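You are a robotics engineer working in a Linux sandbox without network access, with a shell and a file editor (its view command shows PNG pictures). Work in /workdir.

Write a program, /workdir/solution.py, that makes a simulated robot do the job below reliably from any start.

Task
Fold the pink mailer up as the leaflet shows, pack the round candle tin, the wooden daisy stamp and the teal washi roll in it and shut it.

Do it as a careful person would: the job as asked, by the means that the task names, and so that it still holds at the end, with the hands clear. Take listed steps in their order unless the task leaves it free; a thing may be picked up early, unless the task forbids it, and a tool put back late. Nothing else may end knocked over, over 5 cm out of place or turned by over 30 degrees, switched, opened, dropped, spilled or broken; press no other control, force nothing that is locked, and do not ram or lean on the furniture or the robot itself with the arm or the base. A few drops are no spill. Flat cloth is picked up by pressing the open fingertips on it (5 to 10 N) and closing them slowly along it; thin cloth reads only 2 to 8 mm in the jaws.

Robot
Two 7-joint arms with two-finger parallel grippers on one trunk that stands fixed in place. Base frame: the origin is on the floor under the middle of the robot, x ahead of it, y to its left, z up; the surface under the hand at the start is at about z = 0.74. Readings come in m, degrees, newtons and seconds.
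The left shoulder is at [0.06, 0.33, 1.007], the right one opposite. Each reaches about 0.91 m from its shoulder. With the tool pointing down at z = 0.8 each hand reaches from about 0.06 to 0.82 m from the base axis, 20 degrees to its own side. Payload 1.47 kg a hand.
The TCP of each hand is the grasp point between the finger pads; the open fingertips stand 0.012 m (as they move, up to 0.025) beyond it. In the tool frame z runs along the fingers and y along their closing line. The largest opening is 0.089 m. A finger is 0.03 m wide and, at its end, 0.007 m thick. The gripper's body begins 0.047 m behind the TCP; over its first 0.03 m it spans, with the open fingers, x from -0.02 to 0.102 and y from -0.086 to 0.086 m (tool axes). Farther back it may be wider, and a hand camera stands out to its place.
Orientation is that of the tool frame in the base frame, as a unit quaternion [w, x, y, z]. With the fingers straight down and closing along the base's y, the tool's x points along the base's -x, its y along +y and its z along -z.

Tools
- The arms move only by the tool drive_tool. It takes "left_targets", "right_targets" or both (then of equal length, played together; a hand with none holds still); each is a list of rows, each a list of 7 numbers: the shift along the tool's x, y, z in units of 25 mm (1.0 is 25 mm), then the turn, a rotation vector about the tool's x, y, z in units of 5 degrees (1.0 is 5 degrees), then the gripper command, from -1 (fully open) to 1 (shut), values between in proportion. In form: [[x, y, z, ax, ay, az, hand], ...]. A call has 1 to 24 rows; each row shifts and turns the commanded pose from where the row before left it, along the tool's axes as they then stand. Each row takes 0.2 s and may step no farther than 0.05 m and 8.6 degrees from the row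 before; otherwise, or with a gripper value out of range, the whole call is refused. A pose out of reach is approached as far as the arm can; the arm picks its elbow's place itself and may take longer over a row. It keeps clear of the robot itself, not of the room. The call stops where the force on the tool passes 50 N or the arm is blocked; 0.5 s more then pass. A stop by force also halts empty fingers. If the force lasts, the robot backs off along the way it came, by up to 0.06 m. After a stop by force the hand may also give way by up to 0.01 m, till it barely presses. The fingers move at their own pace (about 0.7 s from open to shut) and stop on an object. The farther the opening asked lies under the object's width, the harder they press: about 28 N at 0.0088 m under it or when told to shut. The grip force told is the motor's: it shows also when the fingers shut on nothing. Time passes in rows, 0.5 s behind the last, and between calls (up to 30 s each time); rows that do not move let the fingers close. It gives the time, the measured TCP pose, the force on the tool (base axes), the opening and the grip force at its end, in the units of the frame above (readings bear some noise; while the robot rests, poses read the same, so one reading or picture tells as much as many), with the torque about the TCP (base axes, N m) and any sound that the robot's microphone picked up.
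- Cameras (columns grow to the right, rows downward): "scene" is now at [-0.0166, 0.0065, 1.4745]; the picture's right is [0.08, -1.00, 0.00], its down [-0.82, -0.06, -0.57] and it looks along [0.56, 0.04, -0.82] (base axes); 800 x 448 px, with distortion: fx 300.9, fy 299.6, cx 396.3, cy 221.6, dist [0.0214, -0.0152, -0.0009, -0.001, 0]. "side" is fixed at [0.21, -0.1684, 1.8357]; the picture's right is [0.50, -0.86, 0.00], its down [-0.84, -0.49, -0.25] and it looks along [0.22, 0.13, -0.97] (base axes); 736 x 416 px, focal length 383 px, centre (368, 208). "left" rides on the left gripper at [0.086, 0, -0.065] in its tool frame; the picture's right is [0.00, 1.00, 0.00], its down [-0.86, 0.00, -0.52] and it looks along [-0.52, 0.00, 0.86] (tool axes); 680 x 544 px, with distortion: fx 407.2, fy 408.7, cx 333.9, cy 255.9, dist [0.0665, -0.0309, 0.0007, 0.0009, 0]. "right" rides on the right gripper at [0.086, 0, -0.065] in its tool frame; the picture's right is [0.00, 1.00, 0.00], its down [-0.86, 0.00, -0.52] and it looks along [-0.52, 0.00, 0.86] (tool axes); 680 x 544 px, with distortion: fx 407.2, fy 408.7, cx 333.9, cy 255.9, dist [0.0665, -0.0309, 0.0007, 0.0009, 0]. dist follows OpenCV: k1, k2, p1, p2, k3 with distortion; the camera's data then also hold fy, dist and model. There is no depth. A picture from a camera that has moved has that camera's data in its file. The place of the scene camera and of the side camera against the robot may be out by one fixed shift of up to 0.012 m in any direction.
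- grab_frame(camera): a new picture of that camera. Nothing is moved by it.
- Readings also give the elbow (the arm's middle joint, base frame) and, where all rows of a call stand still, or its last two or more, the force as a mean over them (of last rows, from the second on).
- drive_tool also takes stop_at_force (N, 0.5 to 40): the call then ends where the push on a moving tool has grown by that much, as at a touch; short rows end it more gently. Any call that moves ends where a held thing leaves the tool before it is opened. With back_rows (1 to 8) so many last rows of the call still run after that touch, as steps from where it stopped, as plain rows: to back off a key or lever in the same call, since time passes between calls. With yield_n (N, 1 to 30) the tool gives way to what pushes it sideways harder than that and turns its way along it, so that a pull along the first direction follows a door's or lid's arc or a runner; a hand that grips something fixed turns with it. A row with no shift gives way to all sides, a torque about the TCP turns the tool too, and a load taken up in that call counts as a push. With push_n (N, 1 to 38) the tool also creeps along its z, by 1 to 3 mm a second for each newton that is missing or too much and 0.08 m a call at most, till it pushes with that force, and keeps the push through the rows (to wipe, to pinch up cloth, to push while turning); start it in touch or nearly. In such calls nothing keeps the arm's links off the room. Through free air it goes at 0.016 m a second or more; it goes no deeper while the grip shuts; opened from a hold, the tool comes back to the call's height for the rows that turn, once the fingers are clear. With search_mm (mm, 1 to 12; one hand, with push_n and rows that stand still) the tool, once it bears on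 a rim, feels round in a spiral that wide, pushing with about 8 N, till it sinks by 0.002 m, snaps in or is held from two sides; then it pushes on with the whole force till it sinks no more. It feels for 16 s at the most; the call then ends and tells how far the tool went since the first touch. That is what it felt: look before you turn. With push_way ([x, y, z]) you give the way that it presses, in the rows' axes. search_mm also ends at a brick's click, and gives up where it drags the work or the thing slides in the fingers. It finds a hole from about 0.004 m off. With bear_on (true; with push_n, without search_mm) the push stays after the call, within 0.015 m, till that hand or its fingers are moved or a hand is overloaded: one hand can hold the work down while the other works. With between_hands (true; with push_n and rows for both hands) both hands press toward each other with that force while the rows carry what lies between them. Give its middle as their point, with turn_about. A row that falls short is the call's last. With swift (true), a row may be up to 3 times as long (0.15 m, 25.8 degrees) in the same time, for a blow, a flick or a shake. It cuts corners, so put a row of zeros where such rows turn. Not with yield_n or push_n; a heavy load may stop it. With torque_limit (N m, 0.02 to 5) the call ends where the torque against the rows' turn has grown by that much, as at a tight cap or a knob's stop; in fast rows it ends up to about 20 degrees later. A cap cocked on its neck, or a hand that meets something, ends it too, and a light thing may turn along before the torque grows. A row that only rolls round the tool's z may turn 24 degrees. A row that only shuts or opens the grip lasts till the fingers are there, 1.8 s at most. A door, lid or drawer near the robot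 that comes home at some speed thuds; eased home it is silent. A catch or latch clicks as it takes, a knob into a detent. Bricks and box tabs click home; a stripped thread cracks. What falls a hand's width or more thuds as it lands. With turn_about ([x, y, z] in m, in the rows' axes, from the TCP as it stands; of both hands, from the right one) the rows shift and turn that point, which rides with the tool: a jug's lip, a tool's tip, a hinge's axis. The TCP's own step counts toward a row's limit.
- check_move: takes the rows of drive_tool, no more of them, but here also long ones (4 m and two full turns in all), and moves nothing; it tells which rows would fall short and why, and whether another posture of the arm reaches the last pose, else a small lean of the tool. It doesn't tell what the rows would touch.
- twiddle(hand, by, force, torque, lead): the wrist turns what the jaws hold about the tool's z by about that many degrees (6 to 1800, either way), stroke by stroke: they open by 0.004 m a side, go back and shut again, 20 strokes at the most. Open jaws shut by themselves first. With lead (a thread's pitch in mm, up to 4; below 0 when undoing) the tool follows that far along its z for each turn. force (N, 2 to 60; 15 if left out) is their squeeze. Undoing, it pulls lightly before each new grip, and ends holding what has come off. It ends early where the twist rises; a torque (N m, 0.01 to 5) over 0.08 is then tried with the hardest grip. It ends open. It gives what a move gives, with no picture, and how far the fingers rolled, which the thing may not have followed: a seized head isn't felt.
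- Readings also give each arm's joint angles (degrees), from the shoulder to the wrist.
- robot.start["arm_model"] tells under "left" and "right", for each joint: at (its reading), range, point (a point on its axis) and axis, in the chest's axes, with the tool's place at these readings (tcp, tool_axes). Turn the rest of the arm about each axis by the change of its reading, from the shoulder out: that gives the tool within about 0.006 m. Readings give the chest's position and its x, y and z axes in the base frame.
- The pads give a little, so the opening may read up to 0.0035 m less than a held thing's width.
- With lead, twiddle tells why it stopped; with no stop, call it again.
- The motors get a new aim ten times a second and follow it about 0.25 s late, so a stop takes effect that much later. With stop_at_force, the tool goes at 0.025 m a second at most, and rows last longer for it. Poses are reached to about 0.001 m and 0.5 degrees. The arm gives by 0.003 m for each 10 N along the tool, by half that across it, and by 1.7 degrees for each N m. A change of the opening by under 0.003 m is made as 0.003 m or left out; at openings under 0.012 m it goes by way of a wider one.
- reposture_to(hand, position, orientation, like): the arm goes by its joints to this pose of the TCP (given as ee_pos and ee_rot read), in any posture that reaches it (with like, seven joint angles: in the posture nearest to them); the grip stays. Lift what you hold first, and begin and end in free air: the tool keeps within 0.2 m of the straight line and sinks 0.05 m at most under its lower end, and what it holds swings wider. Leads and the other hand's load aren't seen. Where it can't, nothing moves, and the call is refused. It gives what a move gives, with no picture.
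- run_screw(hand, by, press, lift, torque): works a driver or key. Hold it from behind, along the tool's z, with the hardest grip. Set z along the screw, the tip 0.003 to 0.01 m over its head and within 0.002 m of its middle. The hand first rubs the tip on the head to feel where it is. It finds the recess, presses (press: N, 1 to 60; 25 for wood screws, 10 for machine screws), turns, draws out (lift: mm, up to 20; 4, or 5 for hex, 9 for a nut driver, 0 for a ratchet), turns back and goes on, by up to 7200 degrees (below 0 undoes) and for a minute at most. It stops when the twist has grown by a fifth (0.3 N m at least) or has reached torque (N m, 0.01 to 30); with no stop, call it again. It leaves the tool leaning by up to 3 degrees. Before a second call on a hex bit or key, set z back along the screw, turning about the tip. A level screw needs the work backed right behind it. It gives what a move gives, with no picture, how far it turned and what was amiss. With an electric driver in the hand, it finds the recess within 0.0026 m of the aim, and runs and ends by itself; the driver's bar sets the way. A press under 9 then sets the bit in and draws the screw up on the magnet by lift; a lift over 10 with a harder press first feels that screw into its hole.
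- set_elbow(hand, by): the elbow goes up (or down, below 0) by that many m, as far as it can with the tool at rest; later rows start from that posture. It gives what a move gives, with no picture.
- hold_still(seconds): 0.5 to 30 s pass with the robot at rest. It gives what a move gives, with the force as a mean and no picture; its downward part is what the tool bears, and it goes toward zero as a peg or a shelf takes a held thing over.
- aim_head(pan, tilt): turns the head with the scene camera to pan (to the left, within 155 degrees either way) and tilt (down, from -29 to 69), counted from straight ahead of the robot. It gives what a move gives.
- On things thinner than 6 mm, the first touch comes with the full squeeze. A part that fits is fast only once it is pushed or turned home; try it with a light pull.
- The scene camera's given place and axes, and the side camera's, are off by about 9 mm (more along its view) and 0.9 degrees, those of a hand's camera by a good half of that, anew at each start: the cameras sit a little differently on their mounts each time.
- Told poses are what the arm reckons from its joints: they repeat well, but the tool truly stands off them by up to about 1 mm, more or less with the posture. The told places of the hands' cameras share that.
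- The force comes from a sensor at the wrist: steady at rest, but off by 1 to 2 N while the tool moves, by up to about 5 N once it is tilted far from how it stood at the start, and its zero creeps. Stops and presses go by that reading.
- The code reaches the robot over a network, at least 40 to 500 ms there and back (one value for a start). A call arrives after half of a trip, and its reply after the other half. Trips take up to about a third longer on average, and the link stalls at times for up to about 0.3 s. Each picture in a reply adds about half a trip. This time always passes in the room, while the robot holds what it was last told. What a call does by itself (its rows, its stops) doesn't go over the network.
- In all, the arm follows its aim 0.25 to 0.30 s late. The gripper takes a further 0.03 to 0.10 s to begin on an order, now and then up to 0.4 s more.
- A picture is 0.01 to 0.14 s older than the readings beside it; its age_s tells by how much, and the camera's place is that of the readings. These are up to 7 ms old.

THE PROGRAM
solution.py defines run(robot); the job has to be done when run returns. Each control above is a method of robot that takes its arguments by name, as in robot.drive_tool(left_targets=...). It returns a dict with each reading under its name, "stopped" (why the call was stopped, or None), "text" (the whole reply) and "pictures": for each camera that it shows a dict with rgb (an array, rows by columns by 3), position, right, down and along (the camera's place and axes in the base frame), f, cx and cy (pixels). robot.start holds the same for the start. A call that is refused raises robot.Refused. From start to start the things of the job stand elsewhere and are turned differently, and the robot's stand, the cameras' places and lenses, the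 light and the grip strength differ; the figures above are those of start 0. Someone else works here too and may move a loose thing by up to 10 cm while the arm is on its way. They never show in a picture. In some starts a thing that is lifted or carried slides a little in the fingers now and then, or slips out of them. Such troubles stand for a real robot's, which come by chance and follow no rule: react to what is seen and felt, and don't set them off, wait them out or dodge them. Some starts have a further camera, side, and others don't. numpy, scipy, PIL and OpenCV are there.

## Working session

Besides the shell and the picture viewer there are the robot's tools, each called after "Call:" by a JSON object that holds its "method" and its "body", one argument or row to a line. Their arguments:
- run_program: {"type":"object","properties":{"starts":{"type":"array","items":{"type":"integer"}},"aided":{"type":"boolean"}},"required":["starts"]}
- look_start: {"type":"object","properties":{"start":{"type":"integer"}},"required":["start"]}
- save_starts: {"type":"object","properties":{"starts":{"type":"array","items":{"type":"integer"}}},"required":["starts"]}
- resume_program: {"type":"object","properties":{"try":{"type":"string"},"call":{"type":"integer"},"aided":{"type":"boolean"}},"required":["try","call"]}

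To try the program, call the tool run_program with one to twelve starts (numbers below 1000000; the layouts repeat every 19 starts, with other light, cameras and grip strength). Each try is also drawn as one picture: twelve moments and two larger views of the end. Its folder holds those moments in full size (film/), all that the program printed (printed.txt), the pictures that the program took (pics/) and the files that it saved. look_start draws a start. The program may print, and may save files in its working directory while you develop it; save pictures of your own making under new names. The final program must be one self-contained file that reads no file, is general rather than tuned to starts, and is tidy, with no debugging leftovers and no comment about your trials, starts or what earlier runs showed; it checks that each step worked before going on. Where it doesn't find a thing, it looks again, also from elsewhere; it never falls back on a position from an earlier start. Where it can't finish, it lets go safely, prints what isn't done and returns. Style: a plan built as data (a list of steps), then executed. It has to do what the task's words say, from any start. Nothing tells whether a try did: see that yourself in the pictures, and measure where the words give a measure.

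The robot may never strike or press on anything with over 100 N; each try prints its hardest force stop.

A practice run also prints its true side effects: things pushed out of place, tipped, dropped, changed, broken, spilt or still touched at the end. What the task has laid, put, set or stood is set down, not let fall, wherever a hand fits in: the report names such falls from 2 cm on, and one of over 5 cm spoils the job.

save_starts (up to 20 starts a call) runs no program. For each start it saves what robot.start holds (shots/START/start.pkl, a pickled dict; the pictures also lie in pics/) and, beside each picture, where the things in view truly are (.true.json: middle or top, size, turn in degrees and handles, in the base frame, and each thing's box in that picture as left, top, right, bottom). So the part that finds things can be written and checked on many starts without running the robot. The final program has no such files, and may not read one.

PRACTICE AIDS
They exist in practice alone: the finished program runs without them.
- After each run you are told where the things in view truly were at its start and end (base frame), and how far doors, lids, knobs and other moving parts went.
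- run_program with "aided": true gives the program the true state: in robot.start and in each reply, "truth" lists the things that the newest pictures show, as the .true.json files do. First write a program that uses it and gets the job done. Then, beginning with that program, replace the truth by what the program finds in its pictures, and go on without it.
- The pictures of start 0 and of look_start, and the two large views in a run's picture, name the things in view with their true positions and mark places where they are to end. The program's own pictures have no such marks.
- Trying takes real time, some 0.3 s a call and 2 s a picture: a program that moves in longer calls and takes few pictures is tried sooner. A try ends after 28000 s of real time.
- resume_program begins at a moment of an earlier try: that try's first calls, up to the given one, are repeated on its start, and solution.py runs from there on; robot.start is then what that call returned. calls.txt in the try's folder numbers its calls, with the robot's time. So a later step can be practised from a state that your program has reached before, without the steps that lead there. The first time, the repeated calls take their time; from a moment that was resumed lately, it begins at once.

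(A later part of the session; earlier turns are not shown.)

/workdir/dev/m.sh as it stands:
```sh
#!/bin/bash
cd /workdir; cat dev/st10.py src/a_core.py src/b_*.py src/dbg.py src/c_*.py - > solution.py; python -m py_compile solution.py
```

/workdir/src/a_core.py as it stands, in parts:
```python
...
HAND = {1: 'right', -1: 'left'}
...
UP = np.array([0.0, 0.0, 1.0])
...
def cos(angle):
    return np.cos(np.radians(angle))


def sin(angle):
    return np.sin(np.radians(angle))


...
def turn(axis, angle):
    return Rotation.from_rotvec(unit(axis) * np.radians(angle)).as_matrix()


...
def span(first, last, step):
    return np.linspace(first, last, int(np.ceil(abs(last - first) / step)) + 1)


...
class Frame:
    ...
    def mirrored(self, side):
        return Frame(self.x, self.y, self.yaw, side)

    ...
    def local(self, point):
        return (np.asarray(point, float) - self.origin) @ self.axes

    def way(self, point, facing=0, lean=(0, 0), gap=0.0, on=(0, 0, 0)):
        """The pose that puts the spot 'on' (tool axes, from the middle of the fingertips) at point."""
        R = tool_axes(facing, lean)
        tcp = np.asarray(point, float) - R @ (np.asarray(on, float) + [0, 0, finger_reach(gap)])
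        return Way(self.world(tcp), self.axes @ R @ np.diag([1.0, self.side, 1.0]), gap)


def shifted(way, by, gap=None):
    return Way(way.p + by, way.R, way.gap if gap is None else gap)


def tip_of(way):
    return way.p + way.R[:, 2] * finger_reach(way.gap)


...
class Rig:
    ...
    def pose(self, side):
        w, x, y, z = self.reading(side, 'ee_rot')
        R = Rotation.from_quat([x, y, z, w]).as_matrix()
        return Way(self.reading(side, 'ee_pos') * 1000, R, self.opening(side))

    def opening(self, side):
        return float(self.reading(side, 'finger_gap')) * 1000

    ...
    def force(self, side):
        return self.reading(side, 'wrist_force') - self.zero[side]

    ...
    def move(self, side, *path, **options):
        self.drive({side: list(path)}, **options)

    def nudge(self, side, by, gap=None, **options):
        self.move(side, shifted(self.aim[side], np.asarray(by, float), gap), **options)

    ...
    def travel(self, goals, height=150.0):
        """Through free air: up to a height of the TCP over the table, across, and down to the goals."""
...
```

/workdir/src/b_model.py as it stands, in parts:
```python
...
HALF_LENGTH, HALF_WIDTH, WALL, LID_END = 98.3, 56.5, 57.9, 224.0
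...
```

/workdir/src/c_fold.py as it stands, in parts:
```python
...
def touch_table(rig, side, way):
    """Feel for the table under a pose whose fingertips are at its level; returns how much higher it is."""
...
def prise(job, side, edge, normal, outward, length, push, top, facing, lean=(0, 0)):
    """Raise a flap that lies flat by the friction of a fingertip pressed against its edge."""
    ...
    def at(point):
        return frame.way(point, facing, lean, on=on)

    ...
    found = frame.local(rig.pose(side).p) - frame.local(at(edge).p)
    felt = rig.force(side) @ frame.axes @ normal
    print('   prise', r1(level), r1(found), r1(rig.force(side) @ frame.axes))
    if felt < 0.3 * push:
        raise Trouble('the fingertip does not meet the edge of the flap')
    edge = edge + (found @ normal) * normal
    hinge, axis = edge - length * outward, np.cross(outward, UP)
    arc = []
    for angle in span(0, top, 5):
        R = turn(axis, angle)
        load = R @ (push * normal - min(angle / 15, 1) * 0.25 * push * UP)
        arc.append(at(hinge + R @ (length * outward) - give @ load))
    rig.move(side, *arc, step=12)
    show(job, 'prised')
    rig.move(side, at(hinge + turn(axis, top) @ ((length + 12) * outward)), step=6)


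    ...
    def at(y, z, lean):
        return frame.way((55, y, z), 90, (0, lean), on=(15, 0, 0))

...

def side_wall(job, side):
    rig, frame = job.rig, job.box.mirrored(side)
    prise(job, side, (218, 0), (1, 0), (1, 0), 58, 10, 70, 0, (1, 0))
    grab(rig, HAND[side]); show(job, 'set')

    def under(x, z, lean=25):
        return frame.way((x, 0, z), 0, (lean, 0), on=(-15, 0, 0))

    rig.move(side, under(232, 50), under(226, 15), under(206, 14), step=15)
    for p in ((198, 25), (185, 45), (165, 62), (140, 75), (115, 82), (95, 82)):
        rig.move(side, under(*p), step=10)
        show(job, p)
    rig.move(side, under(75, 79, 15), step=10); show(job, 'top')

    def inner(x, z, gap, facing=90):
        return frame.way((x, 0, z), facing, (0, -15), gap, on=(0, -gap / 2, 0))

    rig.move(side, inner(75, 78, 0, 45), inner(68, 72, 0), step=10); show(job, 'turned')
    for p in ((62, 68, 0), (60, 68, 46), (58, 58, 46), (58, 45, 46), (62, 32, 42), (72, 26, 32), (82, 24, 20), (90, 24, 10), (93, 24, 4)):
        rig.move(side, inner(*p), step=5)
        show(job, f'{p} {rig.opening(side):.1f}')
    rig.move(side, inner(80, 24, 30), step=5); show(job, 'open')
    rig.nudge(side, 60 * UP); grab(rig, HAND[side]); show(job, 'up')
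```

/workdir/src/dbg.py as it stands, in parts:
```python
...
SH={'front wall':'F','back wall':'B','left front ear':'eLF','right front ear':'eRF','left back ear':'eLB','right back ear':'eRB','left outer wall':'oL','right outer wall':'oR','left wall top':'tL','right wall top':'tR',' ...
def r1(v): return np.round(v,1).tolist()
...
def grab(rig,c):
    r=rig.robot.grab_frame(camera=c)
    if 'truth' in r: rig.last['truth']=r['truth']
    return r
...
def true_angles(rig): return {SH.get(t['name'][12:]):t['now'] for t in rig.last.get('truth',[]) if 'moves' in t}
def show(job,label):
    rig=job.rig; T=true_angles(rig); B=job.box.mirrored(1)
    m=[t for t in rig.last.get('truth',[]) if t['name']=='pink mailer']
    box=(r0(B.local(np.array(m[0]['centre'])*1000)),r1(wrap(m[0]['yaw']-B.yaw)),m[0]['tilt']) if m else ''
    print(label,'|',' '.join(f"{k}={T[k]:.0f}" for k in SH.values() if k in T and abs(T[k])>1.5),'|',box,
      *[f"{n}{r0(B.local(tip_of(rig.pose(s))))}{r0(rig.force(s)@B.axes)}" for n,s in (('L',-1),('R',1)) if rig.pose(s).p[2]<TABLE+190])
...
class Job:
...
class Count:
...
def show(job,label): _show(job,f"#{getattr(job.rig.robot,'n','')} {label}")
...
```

```bash
cd /workdir; ls runs/040_start10 runs/040_start10/pics runs/039_start10/film v | head -120; cat runs/040_start10/printed.txt | head -60; ls shots/10 shots/10/pics
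```

```text
runs/039_start10/film:
00_59s.png
01_69s.png
02_85s.png
03_90s.png
04_99s.png
05_112s.png
06_127s.png
07_146s.png
08_163s.png
09_171s.png
10_194s.png
11_202s.png

runs/040_start10:
calls.txt
film
film.png
pics
printed.txt
solution.py

runs/040_start10/pics:
119_scene.json
119_scene.png
120_scene.json
120_scene.png
128_right.json
128_right.png

v:
a.png
b.png
ov0.png
ov1.png
ov2.png
ov3.png
   prise 0.4 [-0.1, 0.0, 0.1] [11.0, -0.8, -0.2]
#94 prised | F=80 B=78 eLF=-36 eRF=81 eLB=-28 eRB=94 tR=7 iR=67 | ([0, 0, 1], 0.0, 0) L[-43, -2, 8][1, 0, 27] R[193, 0, 55][4, 0, 8]
#96 set | F=80 B=78 eLF=-36 eRF=81 eLB=-28 eRB=94 iR=31 | ([0, 0, 1], 0.0, 0) L[-43, -2, 8][0, 0, 28] R[199, 0, 66][0, 0, 0]
#98 (198, 25) | F=80 B=78 eLF=-36 eRF=81 eLB=-28 eRB=94 oR=2 tR=2 iR=36 | ([0, 0, 1], 0.0, 0) L[-43, -2, 8][0, 0, 27] R[213, 0, 19][0, 0, -1]
#99 (185, 45) | F=80 B=78 eLF=-36 eRF=81 eLB=-28 eRB=94 oR=9 tR=5 iR=44 | ([0, 0, 1], 0.0, 0) L[-43, -2, 8][0, 0, 28] R[200, -1, 38][1, 0, -1]
#100 (165, 62) | F=80 B=78 eLF=-36 eRF=81 eLB=-28 eRB=94 oR=17 tR=9 iR=55 | ([0, 0, 1], 0.0, 0) L[-43, -2, 8][0, 0, 27] R[180, -1, 55][1, 1, -1]
#101 (140, 75) | F=80 B=78 eLF=-36 eRF=81 eLB=-28 eRB=94 oR=30 tR=12 iR=66 | ([0, 0, 1], 0.0, 0) L[-43, -2, 8][1, 0, 27] R[155, -1, 68][2, -1, 0]
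#102 (115, 82) | F=80 B=78 eLF=-36 eRF=81 eLB=-28 eRB=94 oR=46 tR=12 iR=71 | ([0, 0, 1], 0.0, 0) L[-43, -2, 8][0, 0, 27] R[130, -1, 75][2, 1, 0]
#103 (95, 82) | F=80 B=78 eLF=-36 eRF=82 eLB=-28 eRB=94 oR=59 tR=12 iR=74 | ([0, 0, 1], 0.0, 0) L[-43, -2, 8][1, 0, 27] R[110, -1, 76][1, 1, 1]
#104 top | F=80 B=78 eLF=-36 eRF=85 eLB=-28 eRB=94 oR=73 tR=11 iR=75 | ([0, 0, 1], 0.0, 0) L[-43, -2, 8][1, 0, 27] R[90, -1, 76][1, 0, 1]
#105 turned | F=80 B=78 eLF=-36 eRF=86 eLB=-28 eRB=94 oR=67 tR=10 iR=97 | ([0, 0, 1], 0.0, 0) L[-43, -2, 8][0, 0, 27] R[69, -1, 72][1, 1, 1]
#106 (62, 68, 0) 0.0 | F=80 B=78 eLF=-36 eRF=86 eLB=-28 eRB=94 oR=70 tR=10 iR=100 | ([0, 0, 1], 0.0, 0) L[-43, -2, 8][0, 0, 27] R[63, 0, 68][1, 0, 1]
#107 (60, 68, 46) 46.0 | F=80 B=78 eLF=-36 eRF=86 eLB=-28 eRB=79 oR=31 tR=9 iR=108 | ([0, 0, 1], 0.0, 0) L[-43, -2, 8][0, 0, 28] R[84, -1, 68][0, 0, 1]
#108 (58, 58, 46) 46.8 | F=80 B=78 eLF=-36 eRF=86 eLB=-28 eRB=80 oR=31 tR=9 iR=114 | ([0, 0, 1], 0.0, 0) L[-43, -2, 8][1, 1, 27] R[82, 0, 62][2, -3, 9]
#109 (58, 45, 46) 49.1 | F=83 B=81 eLF=-36 eRF=128 eLB=-28 eRB=129 oR=50 tR=9 iR=114 | ([0, 0, 1], 0.0, 0) L[-43, -2, 8][0, 0, 27] R[84, 3, 49][3, 3, 6]
#110 (62, 32, 42) 46.0 | F=84 B=83 eLF=-36 eRF=138 eLB=-28 eRB=138 oR=54 tR=8 iR=113 | ([0, 0, 1], 0.0, 0) L[-43, -2, 8][0, 0, 27] R[84, 2, 34][1, 3, 4]
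#111 (72, 26, 32) 34.4 | F=84 B=82 eLF=-36 eRF=129 eLB=-28 eRB=130 oR=52 tR=8 iR=113 | ([0, 0, 1], 0.0, 0) L[-43, -2, 8][0, 0, 27] R[88, 1, 30][0, 1, 7]
#112 (82, 24, 20) 34.4 | F=81 B=80 eLF=-36 eRF=112 eLB=-28 eRB=111 oR=47 tR=8 iR=113 | ([0, 0, 1], 0.0, 0) L[-43, -2, 8][0, 0, 27] R[92, 2, 28][-1, 4, 5]
#113 (90, 24, 10) 34.4 | F=80 B=79 eLF=-36 eRF=109 eLB=-28 eRB=102 oR=45 tR=8 iR=113 | ([0, 0, 1], 0.0, 0) L[-43, -2, 8][0, 0, 27] R[93, 3, 28][-1, 4, 6]
#114 (93, 24, 4) 34.4 | F=80 B=79 eLF=-36 eRF=108 eLB=-28 eRB=102 oR=45 tR=8 iR=113 | ([0, 0, 1], 0.0, 0) L[-43, -2, 8][0, 0, 27] R[94, 3, 28][-1, 4, 6]
#115 open | F=81 B=78 eLF=-36 eRF=113 eLB=-28 eRB=112 oR=41 tR=8 iR=118 | ([0, 0, 1], 0.0, 0) L[-43, -2, 8][0, 0, 27] R[94, 2, 28][-1, 3, 5]
TROUBLE a move fell short: stopped in row 2 (right hand): the held thing left the tool; the commanded pose is now the measured one
shots/10:
pics
start.pkl

shots/10/pics:
000_left.json
000_left.png
000_left.true.json
000_right.json
000_right.png
000_right.true.json
000_scene.json
000_scene.png
000_scene.true.json
000_side.json
000_side.png
000_side.true.json
```

View /workdir/start0/pics/000_scene.png

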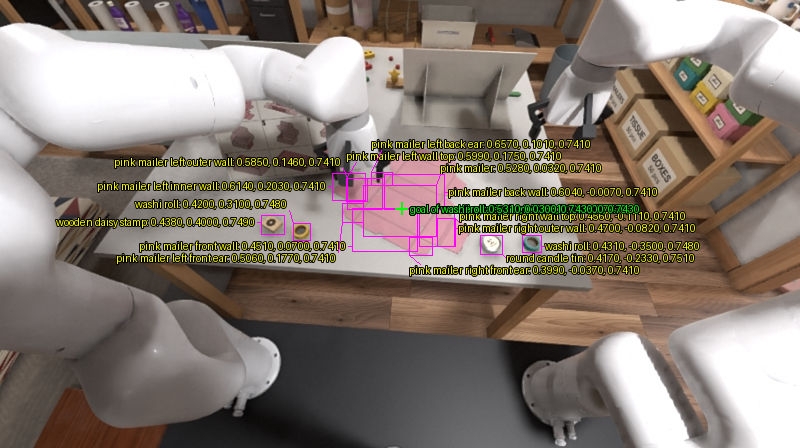

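```bash
cd /workdir; python - <<'E'
s=open('src/c_fold.py').read()
i=s.index('def side_wall(')
s=s[:i]+'''def side_wall(job, side, prised=False):
    rig, frame = job.rig, job.box.mirrored(side)
    if not prised: prise(job, side, (218, 0), (1, 0), (1, 0), 58, 10, 65, 180, (1, 0))

    def wedge(x, z, lean):
        return frame.way((x, 0, z), 180, (lean, 0), on=(15, 0, 0))

    rig.move(side, wedge(234, 50, 15), wedge(230, 16, 27), wedge(203, 16, 27), wedge(175, 24, 45), step=12)
    show(job, 'under')
    for a in (30, 50, 70, 86):
        rig.move(side, *(wedge(HALF_LENGTH + 66 * cos(b), 66 * sin(b), 45) for b in (a - 8, a)), step=12)
        show(job, a)
    rig.move(side, frame.way((91, 0, 77), 180, (40, 0))); show(job, 'on')
    rig.move(side, frame.way((91, 0, 77), 90, (40, -8))); show(job, 'rolled')

    def around(x, z, lean, gap=30):
        return frame.way((x, 0, z), 90, (lean, -8), gap, on=(0, -gap / 2, 0))

    rig.move(side, around(89, 78, 40, 10), around(88, 78, 40, 20), around(86, 78, 40)); show(job, 'open')
    for p in ((80, 69, 38), (76, 61, 35), (73, 52, 25), (71, 40, 12), (70, 24, 0)):
        rig.move(side, around(*p), step=5, swing=5)
        show(job, f'{p} {rig.opening(side):.1f}')
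    rig.move(side, *(around(100 - g, 24, 0, g) for g in (26, 22, 18, 14)))
    show(job, f'{rig.opening(side):.1f}')
    rig.move(side, around(95, 24, 0, 0))
    show(job, f'{rig.opening(side):.1f}')
    rig.nudge(side, 0, 26); show(job, 'open')
    rig.nudge(side, 60 * UP); grab(rig, HAND[side]); show(job, 'up')
'''
open('src/c_fold.py','w').write(s)
E
dev/m.sh <<'E'
@guarded
def run(robot):
    job=Job(Count(robot,88)); show(job,'start')
    side_wall(job,1)
E
```

```text
(no output)
```

Call:
{"method": "resume_program", "body": {
  "try": "039_start10",
  "call": 88,
  "aided": true
}}

```text
start 10: the program ran to its end; ended at 247 s after 25 calls; force stops 0; side effects: wj mailer is still touched; picture: runs/041_start10/film.png
truly, at the start (base frame, m): pink mailer middle [0.484, -0.014, 0.741], turned -90.0 degrees; round candle tin middle [0.559, -0.463, 0.751], turned 125.0 degrees; pink mailer inside top [0.488, -0.014, 0.743], turned -90.0 degrees; wooden daisy stamp middle [0.558, 0.318, 0.749], turned 98.0 degrees; washi roll middle [0.74, -0.199, 0.748], turned 161.0 degrees; pink mailer left outer wall middle [0.483, 0.114, 0.741], turned to -0.0 degrees (shut 90.0, open 0.0); pink mailer left wall top middle [0.483, 0.146, 0.741], turned to 0.0 degrees (shut 90.0, open 0.0); pink mailer left front ear middle [0.399, 0.106, 0.741], turned to -0.0 degrees (shut 90.0, open 0.0); pink mailer left inner wall middle [0.483, 0.178, 0.741], turned to 0.0 degrees (shut 90.0, open 0.0); pink mailer right inner wall middle [0.485, -0.205, 0.741], turned to 0.0 degrees (shut 90.0, open 0.0); washi roll middle [0.47, 0.26, 0.748], turned 0.0 degrees; pink mailer left back ear middle [0.567, 0.106, 0.741], turned to 0.0 degrees (shut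 90.0, open 0.0); pink mailer right wall top middle [0.484, -0.174, 0.741], turned to 0.0 degrees (shut 90.0, open 0.0); pink mailer right front ear middle [0.4, -0.134, 0.741], turned to -0.0 degrees (shut 90.0, open 0.0); pink mailer front wall middle [0.399, -0.014, 0.741], turned to 0.0 degrees (shut 90.0, open 0.0); pink mailer right outer wall middle [0.484, -0.141, 0.741], turned to -0.0 degrees (shut 90.0, open 0.0)
truly, at the end (base frame, m): pink mailer middle [0.474, -0.031, 0.741], turned -92.0 degrees; round candle tin middle [0.559, -0.463, 0.751], turned 125.0 degrees; pink mailer inside top [0.478, -0.031, 0.743], turned -92.0 degrees; wooden daisy stamp middle [0.558, 0.318, 0.749], turned 98.0 degrees; washi roll middle [0.74, -0.199, 0.748], turned 161.0 degrees; pink mailer right inner wall middle [0.471, -0.143, 0.809], turned to 71.5 degrees (shut 90.0, open 0.0); pink mailer right wall top middle [0.471, -0.166, 0.791], turned to 24.1 degrees (shut 90.0, open 0.0); pink mailer front wall middle [0.413, -0.03, 0.77], turned to 80.7 degrees (shut 90.0, open 0.0); pink mailer left outer wall middle [0.478, 0.096, 0.742], turned to 0.0 degrees (shut 90.0, open 0.0); pink mailer right front ear middle [0.435, -0.126, 0.773], turned to 88.4 degrees (shut 90.0, open 0.0); pink mailer back wall middle [0.537, -0.033, 0.77], turned to 78.4 degrees (shut 90.0, open 0.0); pink mailer right back ear middle [0.509, -0.128, 0.774], turned to 87.6 degrees (shut 90.0, open 0.0); pink mailer right outer wall middle [0.471, -0.148, 0.765], turned to 52.1 degrees (shut 90.0, open 0.0); pink mailer left front ear middle [0.402, 0.086, 0.766], turned to -36.2 degrees (shut 90.0, open 0.0); pink mailer left back ear middle [0.551, 0.084, 0.766], turned to -28.1 degrees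 (shut 90.0, open 0.0); pink mailer left wall top middle [0.479, 0.128, 0.742], turned to 0.0 degrees (shut 90.0, open 0.0)
truly, parts that move: pink mailer left outer wall turns from 90 (shut) to 0 (open) degrees: -0 at the start, -0 to -0 on the way, 0 at the end; pink mailer left wall top turns from 90 (shut) to 0 (open) degrees: 0 at the start, 0 to 0 on the way, 0 at the end; pink mailer left front ear turns from 90 (shut) to 0 (open) degrees: -0 at the start, -36.2 to -0 on the way, -36.2 at the end; pink mailer left inner wall turns from 90 (shut) to 0 (open) degrees: 0 at the start, 0 to 0 on the way, -0 at the end; pink mailer right inner wall turns from 90 (shut) to 0 (open) degrees: 0 at the start, 0 to 126.5 on the way, 71.5 at the end; pink mailer left back ear turns from 90 (shut) to 0 (open) degrees: 0 at the start, -28.2 to 0 on the way, -28.1 at the end; pink mailer right wall top turns from 90 (shut) to 0 (open) degrees: 0 at the start, 0 to 48.8 on the way, 24.1 at the end; pink mailer right front ear turns from 90 (shut) to 0 (open) degrees: -0 at the start, -0 to 108.9 on the way, 88.4 at the end
| ([-1, 0, 1], 0.0, 0) L[-43, -2, 8][0, 0, 27] R[198, 0, 53][5, -1, 7]
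#96 under | F=80 B=78 eLF=-36 eRF=81 eLB=-28 eRB=94 oR=8 tR=4 iR=36 | ([-1, 0, 1], 0.0, 0) L[-43, -2, 8][0, 0, 28] R[186, 0, 14][2, 0, 0]
#97 30 | F=80 B=78 eLF=-36 eRF=81 eLB=-28 eRB=94 oR=26 tR=5 iR=32 | ([-1, 0, 1], 0.0, 0) L[-43, -2, 8][0, 0, 27] R[168, 1, 23][3, 0, 0]
#98 50 | F=80 B=78 eLF=-36 eRF=81 eLB=-28 eRB=94 oR=48 tR=4 iR=30 | ([-1, 0, 1], 0.0, 0) L[-43, -2, 8][0, 0, 27] R[153, 1, 41][3, 0, 0]
#99 70 | F=80 B=78 eLF=-36 eRF=84 eLB=-28 eRB=94 oR=69 tR=3 iR=29 | ([-1, 0, 1], 0.0, 0) L[-43, -2, 8][0, 0, 27] R[132, 0, 52][1, 1, -1]
#100 86 | F=80 B=78 eLF=-36 eRF=88 eLB=-28 eRB=94 oR=85 tR=3 iR=29 | ([-1, 0, 1], 0.0, 0) L[-43, -2, 8][0, 0, 27] R[114, 0, 57][1, 0, -1]
#101 on | F=80 B=78 eLF=-36 eRF=92 eLB=-28 eRB=94 oR=91 tR=5 iR=33 | ([-1, 0, 1], 0.0, 0) L[-43, -2, 8][0, 0, 28] R[91, 0, 78][1, 0, 0]
#102 rolled | F=80 B=78 eLF=-36 eRF=92 eLB=-28 eRB=94 oR=91 tR=4 iR=33 | ([-1, 0, 1], 0.0, 0) L[-43, -2, 8][0, 0, 28] R[92, -1, 78][1, 0, 0]
#103 open | F=80 B=78 eLF=-36 eRF=93 eLB=-28 eRB=94 oR=91 tR=6 iR=39 | ([-1, 0, 1], 0.0, 0) L[-43, -2, 8][0, 0, 27] R[98, 1, 70][0, 0, 2]
#104 (80, 69, 38) 30.0 | F=80 B=78 eLF=-36 eRF=100 eLB=-28 eRB=98 oR=92 tR=13 iR=57 | ([-1, 0, 1], 0.0, 0) L[-43, -2, 8][0, 0, 27] R[92, 1, 63][1, 0, 4]
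#105 (76, 61, 35) 30.0 | F=80 B=78 eLF=-36 eRF=109 eLB=-28 eRB=105 oR=93 tR=22 iR=76 | ([-1, 0, 1], 0.0, 0) L[-43, -2, 8][0, 0, 27] R[88, 1, 56][2, -1, 5]
#106 (73, 52, 25) 30.0 | F=80 B=78 eLF=-36 eRF=102 eLB=-28 eRB=99 oR=92 tR=22 iR=99 | ([-1, 0, 1], 0.0, 0) L[-43, -2, 8][0, 0, 27] R[86, 1, 48][0, 0, 3]
#107 (71, 40, 12) 29.6 | F=80 B=78 eLF=-36 eRF=90 eLB=-28 eRB=89 oR=89 tR=20 iR=117 | ([-1, 0, 1], 0.0, 0) L[-43, -2, 8][0, 0, 27] R[85, 0, 38][0, 0, 2]
#108 (70, 24, 0) 30.0 | F=80 B=78 eLF=-36 eRF=90 eLB=-28 eRB=90 oR=90 tR=22 iR=126 | ([-1, 0, 1], 0.0, 0) L[-43, -2, 8][0, 0, 27] R[84, 0, 26][-1, 0, 3]
#109 18.9 | F=80 B=79 eLF=-36 eRF=90 eLB=-28 eRB=90 oR=90 tR=39 iR=124 | ([-1, 0, 1], 0.0, 0) L[-43, -2, 8][0, 0, 28] R[90, 0, 25][-6, 1, 0]
#110 13.2 | F=81 B=80 eLF=-36 eRF=90 eLB=-28 eRB=90 oR=90 tR=49 iR=124 | ([-1, 0, 1], 0.0, 0) L[-43, -2, 8][0, 0, 27] R[92, 0, 25][-5, 1, 1]
#111 open | F=81 B=80 eLF=-36 eRF=90 eLB=-28 eRB=90 oR=90 tR=43 iR=120 | ([-1, 0, 1], 0.0, 0) L[-43, -2, 8][0, 0, 27] R[92, -1, 25][-1, 0, 0]
#113 up | F=81 B=78 eLF=-36 eRF=88 eLB=-28 eRB=88 oR=52 tR=24 iR=72 | ([-1, 0, 1], 0.0, 0) L[-43, -2, 8][0, 0, 27] R[95, -1, 84][0, 0, 0]
```

```bash
cd /workdir; python - <<'E'
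s=open('src/c_fold.py').read()
a=s.index("    rig.move(side, around(89, 78, 40, 10)")
b=s.index("    rig.move(side, *(around(100 - g")
s=s[:a]+'''    rig.move(side, around(90, 77, 40, 10), around(90, 76, 40, 20), around(90, 75, 40)); show(job, 'open')
    give = rig.give(side) @ UP
    for z, f in ((70, 5), (66, 9), (62, 12), (59, 12), (57, 12)):
        rig.move(side, shifted(around(88.5, z, 35), -give * f), step=3)
        show(job, f'{z}')
    for p in ((86, 58, 35), (76, 56, 32), (73, 48, 22), (71, 38, 12), (70, 24, 0)):
        rig.move(side, around(*p), step=5, swing=5)
        show(job, f'{p} {rig.opening(side):.1f}')
'''+s[b:]
s=s.replace("""        show(job, a)
    rig.move(side, frame.way((91""","""    rig.move(side, frame.way((91""")
open('src/c_fold.py','w').write(s)
E
dev/m.sh <<'E'
@guarded
def run(robot):
    job=Job(Count(robot,88)); show(job,'start')
    side_wall(job,1)
E
```

```text
(no output)
```

Call:
{"method": "resume_program", "body": {
  "try": "039_start10",
  "call": 88,
  "aided": true
}}

```text
start 10: the program ran to its end; ended at 251 s after 30 calls; force stops 0; side effects: wj mailer is still touched; picture: runs/042_start10/film.png
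truly, at the start (base frame, m): pink mailer middle [0.484, -0.014, 0.741], turned -90.0 degrees; round candle tin middle [0.559, -0.463, 0.751], turned 125.0 degrees; pink mailer inside top [0.488, -0.014, 0.743], turned -90.0 degrees; wooden daisy stamp middle [0.558, 0.318, 0.749], turned 98.0 degrees; washi roll middle [0.74, -0.199, 0.748], turned 161.0 degrees; pink mailer left outer wall middle [0.483, 0.114, 0.741], turned to -0.0 degrees (shut 90.0, open 0.0); pink mailer left wall top middle [0.483, 0.146, 0.741], turned to 0.0 degrees (shut 90.0, open 0.0); pink mailer left front ear middle [0.399, 0.106, 0.741], turned to -0.0 degrees (shut 90.0, open 0.0); pink mailer left inner wall middle [0.483, 0.178, 0.741], turned to 0.0 degrees (shut 90.0, open 0.0); pink mailer right inner wall middle [0.485, -0.205, 0.741], turned to 0.0 degrees (shut 90.0, open 0.0); washi roll middle [0.47, 0.26, 0.748], turned 0.0 degrees; pink mailer left back ear middle [0.567, 0.106, 0.741], turned to 0.0 degrees (shut 90.0, open 0.0); pink mailer right wall top middle [0.484, -0.174, 0.741], turned to 0.0 degrees (shut 90.0, open 0.0); pink mailer right front ear middle [0.4, -0.134, 0.741], turned to -0.0 degrees (shut 90.0, open 0.0); pink mailer front wall middle [0.399, -0.014, 0.741], turned to 0.0 degrees (shut 90.0, open 0.0); pink mailer right outer wall middle [0.484, -0.141, 0.741], turned to -0.0 degrees (shut 90.0, open 0.0)
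truly, at the end (base frame, m): pink mailer middle [0.474, -0.031, 0.741], turned -92.0 degrees; round candle tin middle [0.559, -0.463, 0.751], turned 125.0 degrees; pink mailer inside top [0.478, -0.031, 0.743], turned -92.0 degrees; wooden daisy stamp middle [0.558, 0.318, 0.749], turned 98.0 degrees; washi roll middle [0.74, -0.199, 0.748], turned 161.0 degrees; pink mailer right inner wall middle [0.471, -0.143, 0.809], turned to 73.4 degrees (shut 90.0, open 0.0); pink mailer right wall top middle [0.471, -0.166, 0.79], turned to 22.2 degrees (shut 90.0, open 0.0); pink mailer front wall middle [0.413, -0.029, 0.77], turned to 80.7 degrees (shut 90.0, open 0.0); pink mailer left outer wall middle [0.478, 0.096, 0.742], turned to 0.0 degrees (shut 90.0, open 0.0); pink mailer back wall middle [0.537, -0.033, 0.77], turned to 78.4 degrees (shut 90.0, open 0.0); pink mailer right front ear middle [0.435, -0.126, 0.773], turned to 88.5 degrees (shut 90.0, open 0.0); pink mailer right back ear middle [0.509, -0.128, 0.774], turned to 87.4 degrees (shut 90.0, open 0.0); pink mailer right outer wall middle [0.471, -0.148, 0.764], turned to 51.5 degrees (shut 90.0, open 0.0); pink mailer left front ear middle [0.402, 0.086, 0.766], turned to -36.2 degrees (shut 90.0, open 0.0); pink mailer left back ear middle [0.551, 0.084, 0.766], turned to -28.1 degrees (shut 90.0, open 0.0); pink mailer right lid wing middle [0.577, -0.142, 0.84], turned to 1.2 degrees (shut 90.0, open 0.0)
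truly, parts that move: pink mailer left outer wall turns from 90 (shut) to 0 (open) degrees: -0 at the start, -0 to -0 on the way, 0 at the end; pink mailer left wall top turns from 90 (shut) to 0 (open) degrees: 0 at the start, 0 to 0 on the way, 0 at the end; pink mailer left front ear turns from 90 (shut) to 0 (open) degrees: -0 at the start, -36.2 to -0 on the way, -36.2 at the end; pink mailer left inner wall turns from 90 (shut) to 0 (open) degrees: 0 at the start, 0 to 0 on the way, -0 at the end; pink mailer right inner wall turns from 90 (shut) to 0 (open) degrees: 0 at the start, 0 to 129.9 on the way, 73.4 at the end; pink mailer left back ear turns from 90 (shut) to 0 (open) degrees: 0 at the start, -28.2 to 0 on the way, -28.1 at the end; pink mailer right wall top turns from 90 (shut) to 0 (open) degrees: 0 at the start, 0 to 49.5 on the way, 22.2 at the end; pink mailer right front ear turns from 90 (shut) to 0 (open) degrees: -0 at the start, -0 to 95.1 on the way, 88.5 at the end
[-43, -2, 8][-1, -1, 28] R[186, 0, 13][1, 0, -1]
#101 on | F=80 B=78 eLF=-36 eRF=92 eLB=-28 eRB=94 oR=90 tR=4 iR=35 | ([-1, 0, 1], 0.0, 0) L[-43, -2, 8][-1, 0, 28] R[91, 1, 78][1, 0, 0]
#102 rolled | F=80 B=78 eLF=-36 eRF=92 eLB=-28 eRB=94 oR=91 tR=4 iR=34 | ([-1, 0, 1], 0.0, 0) L[-43, -2, 8][-1, 0, 27] R[91, 0, 78][1, 0, 0]
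#103 open | F=80 B=78 eLF=-36 eRF=94 eLB=-28 eRB=94 oR=91 tR=5 iR=38 | ([-1, 0, 1], 0.0, 0) L[-43, -2, 8][-1, 0, 28] R[101, 1, 66][0, 0, 2]
#104 70 | F=80 B=78 eLF=-36 eRF=95 eLB=-28 eRB=94 oR=91 tR=11 iR=53 | ([-1, 0, 1], 0.0, 0) L[-43, -2, 8][-1, 0, 28] R[100, 1, 63][0, 1, 6]
#105 66 | F=80 B=78 eLF=-36 eRF=92 eLB=-28 eRB=94 oR=90 tR=14 iR=78 | ([-1, 0, 1], 0.0, 0) L[-43, -2, 8][-1, 0, 28] R[100, 1, 58][-1, 2, 8]
#106 62 | F=80 B=78 eLF=-36 eRF=91 eLB=-28 eRB=88 oR=86 tR=13 iR=114 | ([-1, 0, 1], 0.0, 0) L[-43, -2, 8][-1, 0, 28] R[100, 0, 52][-1, 2, 7]
#107 59 | F=80 B=78 eLF=-36 eRF=90 eLB=-28 eRB=89 oR=88 tR=13 iR=118 | ([-1, 0, 1], 0.0, 0) L[-43, -2, 8][-1, 0, 27] R[99, -1, 50][-1, 0, 9]
#108 57 | F=80 B=79 eLF=-36 eRF=90 eLB=-28 eRB=89 oR=89 tR=12 iR=124 | ([-1, 0, 1], 0.0, 0) L[-43, -2, 8][-1, 0, 27] R[98, -1, 48][-2, 0, 9]
#109 (86, 58, 35) 30.0 | F=80 B=79 eLF=-36 eRF=90 eLB=-28 eRB=88 oR=85 tR=8 iR=114 | ([-1, 0, 1], 0.0, 0) L[-43, -2, 8][-1, 0, 27] R[98, 1, 51][0, -1, 2]
#110 (76, 56, 32) 30.0 | F=80 B=78 eLF=-36 eRF=90 eLB=-28 eRB=88 oR=86 tR=6 iR=110 | ([-1, 0, 1], 0.0, 0) L[-43, -2, 8][-1, 0, 27] R[89, 1, 50][1, -1, 1]
#111 (73, 48, 22) 29.6 | F=80 B=78 eLF=-36 eRF=90 eLB=-28 eRB=89 oR=87 tR=8 iR=119 | ([-1, 0, 1], 0.0, 0) L[-43, -2, 8][-1, 0, 27] R[87, 1, 45][0, 0, 2]
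#112 (71, 38, 12) 30.0 | F=80 B=79 eLF=-36 eRF=90 eLB=-28 eRB=90 oR=90 tR=9 iR=130 | ([-1, 0, 1], 0.0, 0) L[-43, -2, 8][0, 0, 27] R[85, 0, 36][-1, -1, 1]
#113 (70, 24, 0) 30.0 | F=80 B=79 eLF=-36 eRF=90 eLB=-28 eRB=90 oR=90 tR=18 iR=129 | ([-1, 0, 1], 0.0, 0) L[-43, -2, 8][-1, 0, 28] R[83, 1, 27][-1, 0, 4]
#114 19.1 | F=80 B=79 eLF=-36 eRF=90 eLB=-28 eRB=90 oR=90 tR=36 iR=126 | ([-1, 0, 1], 0.0, 0) L[-43, -2, 8][-1, 0, 27] R[89, 1, 26][-5, 1, 1]
#115 12.4 | F=81 B=80 eLF=-36 eRF=90 eLB=-28 eRB=90 oR=90 tR=50 iR=124 | ([-1, 0, 1], 0.0, 0) L[-43, -2, 8][-1, 0, 27] R[92, 1, 26][-4, 1, 1]
#116 open | F=81 B=80 eLF=-36 eRF=90 eLB=-28 eRB=90 oR=90 tR=44 iR=122 | ([-1, 0, 1], 0.0, 0) L[-43, -2, 8][0, 0, 27] R[94, 1, 25][-2, 1, 1]
#118 up | F=81 B=78 eLF=-36 eRF=88 eLB=-28 eRB=87 oR=52 tR=22 iR=73 | ([-1, 0, 1], 0.0, 0) L[-43, -2, 8][0, 0, 27] R[94, 0, 84][0, 0, 0]
```

```bash
cd /workdir; python - <<'E'
s=open('src/c_fold.py').read()
s=s.replace("""    show(job, 'prised')
    rig.move(side, at(hinge + turn(axis, top) @ ((length + 12) * outward)), step=6)
""","""    show(job, 'prised')
""")
s=s.replace("for angle in span(0, top, 5):","for angle in span(0, top, 2.5):")
i=s.index('def side_wall(')
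s=s[:i]+'''def side_wall(job, side):
    rig, frame = job.rig, job.box.mirrored(side)
    prise(job, side, (218, 0), (1, 0), (1, 0), 118.5, 6, 35, 180, (1, 0))

    def wedge(angle, radius, lean, facing=180):
        return frame.way((HALF_LENGTH + radius * cos(angle), 0, radius * sin(angle)), facing, (lean, 0), on=(15 if facing == 180 else 0, 0, 0))

    rig.move(side, wedge(35, 118, 25), wedge(34, 100, 42), wedge(36, 80, 45), step=12); show(job, 'under')
    rig.move(side, *(wedge(a, 78, 45) for a in span(44, 80, 9)), step=12); show(job, 'up')
    rig.move(side, wedge(76, 76, 45, 90)); show(job, 'rolled')

    def over(angle, lean, gap=30, radius=21):
        point = (HALF_LENGTH + radius * cos(angle) + 4 * sin(angle), 0, 59.5 + radius * sin(angle) - 4 * cos(angle))
        return frame.way(point, 90, (lean, -8), gap, on=(0, -gap / 2 - 3.2, 0))

    def around(x, z, lean, gap=30):
        return frame.way((x, 0, z), 90, (lean, -8), gap, on=(0, -gap / 2, 0))

    rig.move(side, *(over(70, 45, g) for g in (6, 12, 18, 24, 30))); show(job, 'open')
    for a in (100, 120, 140, 160, 180, 200):
        rig.move(side, over(a - 10, 45), over(a, 45 if a < 190 else 38), step=5); show(job, a)
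    for p in ((73, 46, 25), (71, 38, 12), (70, 24, 0)):
        rig.move(side, around(*p), step=5, swing=5)
        show(job, f'{p} {rig.opening(side):.1f}')
    rig.move(side, *(around(100 - g, 24, 0, g) for g in (26, 22, 18, 14)))
    show(job, f'{rig.opening(side):.1f}')
    rig.move(side, around(95, 24, 0, 0))
    show(job, f'{rig.opening(side):.1f}')
    rig.nudge(side, 0, 26); show(job, 'open')
    rig.nudge(side, 60 * UP); grab(rig, HAND[side]); show(job, 'up')
'''
open('src/c_fold.py','w').write(s)
d=open('src/dbg.py').read()
d=d.replace("""    print(label,'|',' '.join(f"{k}={T[k]:.0f}" for k in SH.values() if k in T and abs(T[k])>1.5),'|',box,""","""    S=job.__dict__.setdefault('seen',{}); ch=[k for k in SH.values() if k in T and abs(T[k]-S.get(k,0))>1.5]; S.update({k:T[k] for k in ch})
    if box==S.get('box'): box=''
    else: S['box']=box
    print(label,'|',' '.join(f"{k}={T[k]:.0f}" for k in ch),'|',box,""")
open('src/dbg.py','w').write(d)
E
dev/m.sh <<'E'
@guarded
def run(robot):
    job=Job(Count(robot,88)); show(job,'start')
    side_wall(job,1)
E
```

```text
(no output)
```

Call:
{"method": "resume_program", "body": {
  "try": "039_start10",
  "call": 88,
  "aided": true
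}}

```text
start 10: the program ran to its end; ended at 244 s after 24 calls; force stops 0; side effects: wj mailer is still touched; picture: runs/043_start10/film.png
truly, at the start (base frame, m): pink mailer middle [0.484, -0.014, 0.741], turned -90.0 degrees; round candle tin middle [0.559, -0.463, 0.751], turned 125.0 degrees; pink mailer inside top [0.488, -0.014, 0.743], turned -90.0 degrees; wooden daisy stamp middle [0.558, 0.318, 0.749], turned 98.0 degrees; washi roll middle [0.74, -0.199, 0.748], turned 161.0 degrees; pink mailer left outer wall middle [0.483, 0.114, 0.741], turned to -0.0 degrees (shut 90.0, open 0.0); pink mailer left wall top middle [0.483, 0.146, 0.741], turned to 0.0 degrees (shut 90.0, open 0.0); pink mailer left front ear middle [0.399, 0.106, 0.741], turned to -0.0 degrees (shut 90.0, open 0.0); pink mailer left inner wall middle [0.483, 0.178, 0.741], turned to 0.0 degrees (shut 90.0, open 0.0); pink mailer right inner wall middle [0.485, -0.205, 0.741], turned to 0.0 degrees (shut 90.0, open 0.0); washi roll middle [0.47, 0.26, 0.748], turned 0.0 degrees; pink mailer left back ear middle [0.567, 0.106, 0.741], turned to 0.0 degrees (shut 90.0, open 0.0); pink mailer right wall top middle [0.484, -0.174, 0.741], turned to 0.0 degrees (shut 90.0, open 0.0); pink mailer right front ear middle [0.4, -0.134, 0.741], turned to -0.0 degrees (shut 90.0, open 0.0); pink mailer front wall middle [0.399, -0.014, 0.741], turned to 0.0 degrees (shut 90.0, open 0.0); pink mailer right outer wall middle [0.484, -0.141, 0.741], turned to -0.0 degrees (shut 90.0, open 0.0)
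truly, at the end (base frame, m): pink mailer middle [0.474, -0.032, 0.741], turned -92.0 degrees; round candle tin middle [0.559, -0.463, 0.751], turned 125.0 degrees; pink mailer inside top [0.478, -0.032, 0.743], turned -92.0 degrees; wooden daisy stamp middle [0.558, 0.318, 0.749], turned 98.0 degrees; washi roll middle [0.74, -0.199, 0.748], turned 161.0 degrees; pink mailer front wall middle [0.413, -0.03, 0.77], turned to 80.4 degrees (shut 90.0, open 0.0); pink mailer left outer wall middle [0.478, 0.096, 0.742], turned to 0.0 degrees (shut 90.0, open 0.0); pink mailer back wall middle [0.537, -0.033, 0.77], turned to 78.2 degrees (shut 90.0, open 0.0); pink mailer right front ear middle [0.435, -0.125, 0.773], turned to 90.3 degrees (shut 90.0, open 0.0); pink mailer right back ear middle [0.509, -0.128, 0.774], turned to 90.1 degrees (shut 90.0, open 0.0); pink mailer left front ear middle [0.402, 0.086, 0.766], turned to -36.2 degrees (shut 90.0, open 0.0); pink mailer left back ear middle [0.551, 0.083, 0.766], turned to -28.1 degrees (shut 90.0, open 0.0); pink mailer left wall top middle [0.479, 0.128, 0.742], turned to 0.0 degrees (shut 90.0, open 0.0); pink mailer right lid wing middle [0.577, -0.143, 0.839], turned to 1.2 degrees (shut 90.0, open 0.0); pink mailer right outer wall middle [0.471, -0.159, 0.742], turned to 0.8 degrees (shut 90.0, open 0.0); pink mailer right wall top middle [0.47, -0.191, 0.742], turned to 0.2 degrees (shut 90.0, open 0.0)
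truly, parts that move: pink mailer left outer wall turns from 90 (shut) to 0 (open) degrees: -0 at the start, -0 to -0 on the way, 0 at the end; pink mailer left wall top turns from 90 (shut) to 0 (open) degrees: 0 at the start, 0 to 0 on the way, 0 at the end; pink mailer left front ear turns from 90 (shut) to 0 (open) degrees: -0 at the start, -36.2 to -0 on the way, -36.2 at the end; pink mailer left inner wall turns from 90 (shut) to 0 (open) degrees: 0 at the start, 0 to 0 on the way, -0 at the end; pink mailer right inner wall turns from 90 (shut) to 0 (open) degrees: 0 at the start, 0 to 0.4 on the way, 0.3 at the end; pink mailer left back ear turns from 90 (shut) to 0 (open) degrees: 0 at the start, -28.2 to 0 on the way, -28.1 at the end; pink mailer right wall top turns from 90 (shut) to 0 (open) degrees: 0 at the start, 0 to 0.2 on the way, 0.2 at the end; pink mailer right front ear turns from 90 (shut) to 0 (open) degrees: -0 at the start, -0 to 90.5 on the way, 90.3 at the end
#88 start | F=80 B=78 eLF=-36 eRF=81 eLB=-28 eRB=94 lid=-31 | ([0, 0, 1], 0.0, 0) L[-43, -2, 8][0, 0, 27]
   prise 0.2 [0.5, -0.4, 0.2] [8.6, -1.0, -0.3]
#94 prised |  |  L[-43, -2, 8][0, 0, 27] R[208, 0, 68][0, 0, 0]
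#95 under |  |  L[-43, -2, 8][1, 0, 27] R[174, 1, 37][0, 0, 0]
#96 up |  |  L[-43, -2, 8][1, 0, 27] R[123, -1, 67][0, 0, 0]
#97 rolled |  |  L[-43, -2, 8][0, 0, 28] R[117, 0, 75][0, 0, 0]
#98 open |  |  L[-43, -2, 8][0, 0, 27] R[122, 1, 66][0, 0, 0]
#99 100 |  |  L[-43, -2, 8][1, 0, 27] R[111, 1, 69][0, 0, 0]
#100 120 |  |  L[-43, -2, 8][1, 0, 27] R[104, 1, 68][0, 0, 0]
#101 140 |  |  L[-43, -2, 8][0, 0, 27] R[98, 1, 64][0, 0, 0]
#102 160 |  |  L[-43, -2, 8][0, 0, 27] R[93, 1, 59][0, 0, 0]
#103 180 | eRF=85 |  L[-43, -2, 8][1, 0, 27] R[90, 0, 52][0, 0, 0]
#104 200 |  |  L[-43, -2, 8][0, 0, 27] R[91, 0, 46][0, 0, 0]
#105 (73, 46, 25) 30.0 |  |  L[-43, -2, 8][1, 0, 27] R[87, 0, 41][0, 0, -1]
#106 (71, 38, 12) 30.0 |  |  L[-43, -2, 8][0, 0, 27] R[86, 0, 37][0, 0, 0]
#107 (70, 24, 0) 30.0 | eRF=87 |  L[-43, -2, 8][1, 0, 27] R[85, 0, 25][-1, 0, 0]
#108 14.1 | eRF=89 |  L[-43, -2, 8][1, 0, 27] R[93, 0, 25][0, 0, 0]
#109 3.2 | eRB=90 |  L[-43, -2, 8][1, 0, 27] R[94, -1, 26][0, -3, 2]
#110 open |  |  L[-43, -2, 8][0, 0, 27] R[95, 0, 25][0, 0, 0]
#112 up |  |  L[-43, -2, 8][0, 0, 28] R[94, 0, 85][0, 0, 0]
```

```bash
cd /workdir; cat >> src/dbg.py <<'E'
def fine(job,side,label=''):
    rig=job.rig; T=true_angles(rig); B=job.box.mirrored(side); s='R' if side>0 else 'L'
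    print(label,r1([T.get(k+s,np.nan) for k in 'oti']),r1(B.local(tip_of(rig.pose(side)))),r1(rig.force(side)@B.axes))
E
dev/m.sh <<'E'
@guarded
def run(robot):
    job=Job(Count(robot,88)); rig=job.rig; frame=job.box.mirrored(1); side=1
    def at(x,z): return frame.way((x,0,z),180,(1,0),on=(15,0,0))
    rig.travel({1:at(226,25)})
    level=touch_table(rig,1,at(226,0))+0.4
    print(np.round(frame.axes.T@rig.give(1)@frame.axes,2))
    for push,dz in ((2.5,1),(2.5,4),(4,4)):
        rig.move(1,at(226,level+10),at(226,level+1),at(223,level),at(218,level),at(218-push,level),step=3); fine(job,1,'pushed')
        for k in range(1,5):
            z=k*dz
            rig.move(1,at(218-push-z*z/240,level+z)); fine(job,1,z)
        rig.move(1,at(228,level+z))
E
```

```text
(no output)
```

Call:
{"method": "resume_program", "body": {
  "try": "039_start10",
  "call": 88,
  "aided": true
}}

```text
start 10: the program ran to its end; ended at 235 s after 22 calls; force stops 0; side effects: wj mailer is still touched; picture: runs/044_start10/film.png
truly, at the start (base frame, m): pink mailer middle [0.484, -0.014, 0.741], turned -90.0 degrees; round candle tin middle [0.559, -0.463, 0.751], turned 125.0 degrees; pink mailer inside top [0.488, -0.014, 0.743], turned -90.0 degrees; wooden daisy stamp middle [0.558, 0.318, 0.749], turned 98.0 degrees; washi roll middle [0.74, -0.199, 0.748], turned 161.0 degrees; pink mailer left outer wall middle [0.483, 0.114, 0.741], turned to -0.0 degrees (shut 90.0, open 0.0); pink mailer left wall top middle [0.483, 0.146, 0.741], turned to 0.0 degrees (shut 90.0, open 0.0); pink mailer left front ear middle [0.399, 0.106, 0.741], turned to -0.0 degrees (shut 90.0, open 0.0); pink mailer left inner wall middle [0.483, 0.178, 0.741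], turned to 0.0 degrees (shut 90.0, open 0.0); pink mailer right inner wall middle [0.485, -0.205, 0.741], turned to 0.0 degrees (shut 90.0, open 0.0); washi roll middle [0.47, 0.26, 0.748], turned 0.0 degrees; pink mailer left back ear middle [0.567, 0.106, 0.741], turned to 0.0 degrees (shut 90.0, open 0.0); pink mailer right wall top middle [0.484, -0.174, 0.741], turned to 0.0 degrees (shut 90.0, open 0.0); pink mailer right front ear middle [0.4, -0.134, 0.741], turned to -0.0 degrees (shut 90.0, open 0.0); pink mailer front wall middle [0.399, -0.014, 0.741], turned to 0.0 degrees (shut 90.0, open 0.0); pink mailer right outer wall middle [0.484, -0.141, 0.741], turned to -0.0 degrees (shut 90.0, open 0.0)
truly, at the end (base frame, m): pink mailer middle [0.474, -0.032, 0.741], turned -92.0 degrees; round candle tin middle [0.559, -0.463, 0.751], turned 125.0 degrees; pink mailer inside top [0.478, -0.032, 0.743], turned -92.0 degrees; wooden daisy stamp middle [0.558, 0.318, 0.749], turned 98.0 degrees; washi roll middle [0.74, -0.199, 0.748], turned 161.0 degrees; pink mailer right inner wall middle [0.469, -0.223, 0.742], turned to 0.8 degrees (shut 90.0, open 0.0); pink mailer front wall middle [0.413, -0.03, 0.77], turned to 80.4 degrees (shut 90.0, open 0.0); pink mailer left outer wall middle [0.478, 0.096, 0.741], turned to 0.0 degrees (shut 90.0, open 0.0); pink mailer back wall middle [0.537, -0.033, 0.77], turned to 78.1 degrees (shut 90.0, open 0.0); pink mailer right wall top middle [0.47, -0.191, 0.742], turned to 0.7 degrees (shut 90.0, open 0.0); pink mailer left front ear middle [0.402, 0.086, 0.766], turned to -36.2 degrees (shut 90.0, open 0.0); pink mailer left back ear middle [0.551, 0.083, 0.766], turned to -28.1 degrees (shut 90.0, open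 0.0); pink mailer left wall top middle [0.479, 0.128, 0.742], turned to 0.0 degrees (shut 90.0, open 0.0); pink mailer right outer wall middle [0.47, -0.159, 0.741], turned to -0.0 degrees (shut 90.0, open 0.0); pink mailer lid middle [0.58, -0.035, 0.838], turned to -31.2 degrees (shut 90.0, open 0.0); pink mailer left lid wing middle [0.584, 0.074, 0.839], turned to 0.2 degrees (shut 90.0, open 0.0)
truly, parts that move: pink mailer left outer wall turns from 90 (shut) to 0 (open) degrees: -0 at the start, -0 to -0 on the way, 0 at the end; pink mailer left wall top turns from 90 (shut) to 0 (open) degrees: 0 at the start, 0 to 0 on the way, 0 at the end; pink mailer left front ear turns from 90 (shut) to 0 (open) degrees: -0 at the start, -36.2 to -0 on the way, -36.2 at the end; pink mailer left inner wall turns from 90 (shut) to 0 (open) degrees: 0 at the start, 0 to 0 on the way, -0 at the end; pink mailer right inner wall turns from 90 (shut) to 0 (open) degrees: 0 at the start, 0 to 3.5 on the way, 0.8 at the end; pink mailer left back ear turns from 90 (shut) to 0 (open) degrees: 0 at the start, -28.2 to 0 on the way, -28.1 at the end; pink mailer right wall top turns from 90 (shut) to 0 (open) degrees: 0 at the start, 0 to 3.9 on the way, 0.7 at the end; pink mailer right front ear turns from 90 (shut) to 0 (open) degrees: -0 at the start, -0 to 81 on the way, 81 at the end
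[[ 0.73 -0.06 -0.1 ]
 [-0.06  0.63  0.26]
 [-0.1   0.26  0.48]]
pushed [0.0, -0.0, -0.0] [233.3, 0.3, 0.2] [3.4, 0.0, -0.2]
1 [0.3, -0.0, -0.0] [233.2, 0.4, 0.8] [4.2, -0.6, -0.3]
2 [0.9, 0.0, -0.0] [233.4, 0.2, 1.9] [3.6, 0.3, -0.4]
3 [1.2, 0.2, 0.1] [233.4, 0.1, 2.9] [3.3, 0.4, -0.4]
4 [1.5, 0.4, 0.2] [233.2, 0.1, 3.7] [3.3, 0.4, -0.6]
pushed [0.8, 0.4, 0.2] [233.2, 0.2, -0.1] [3.4, 0.6, -0.3]
4 [2.4, 0.8, 0.5] [233.3, 0.2, 4.1] [3.8, 0.6, -0.6]
8 [3.4, 1.8, 1.4] [232.7, 0.2, 8.0] [3.7, 0.2, -0.5]
12 [4.2, 2.7, 2.3] [232.5, 0.1, 11.6] [3.4, 0.6, -0.5]
16 [5.3, 3.8, 3.4] [231.8, 0.0, 16.1] [3.2, 0.7, -0.3]
pushed [0.2, 0.4, 0.5] [233.3, -0.1, 0.1] [4.9, 0.7, -0.2]
4 [2.0, 0.6, 0.5] [233.1, 0.1, 3.9] [4.8, 0.5, -0.4]
8 [2.8, 1.7, 1.3] [233.0, -0.1, 7.9] [5.4, 0.5, -0.7]
12 [3.9, 2.8, 2.4] [232.7, -0.2, 12.1] [4.2, 0.7, -0.5]
16 [4.7, 3.9, 3.5] [231.8, -0.0, 16.3] [4.2, 0.6, -0.1]
```

```bash
cd /workdir; dev/m.sh <<'E'
@guarded
def run(robot):
    job=Job(Count(robot,88)); rig=job.rig; frame=job.box.mirrored(1); side=1
    def at(x,z): return frame.way((x,0,z),180,(1,0),on=(15,0,0))
    rig.travel({1:at(226,25)})
    level=touch_table(rig,1,at(226,0))+0.4
    for push,dz,z0 in ((4.9,5.2,0.6),(4.9,5.2,0),(3,5.2,0.6),(4.9,2,0.6),(7,5.2,0.6),(4.9,5.2,1.0),(4.9,5.2,1.5)):
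        rig.move(1,at(226,level+10),at(226,level+1),at(223,level),at(218,level),at(218-push,level+z0),step=3); fine(job,1,f'pushed {push,dz,z0}')
        rig.move(1,*(at(218-push-z*z/240,level+z0+z) for z in np.arange(0,11,dz))); fine(job,1,'  ')
        rig.move(1,at(228,level+11))
E
```

```text
(no output)
```

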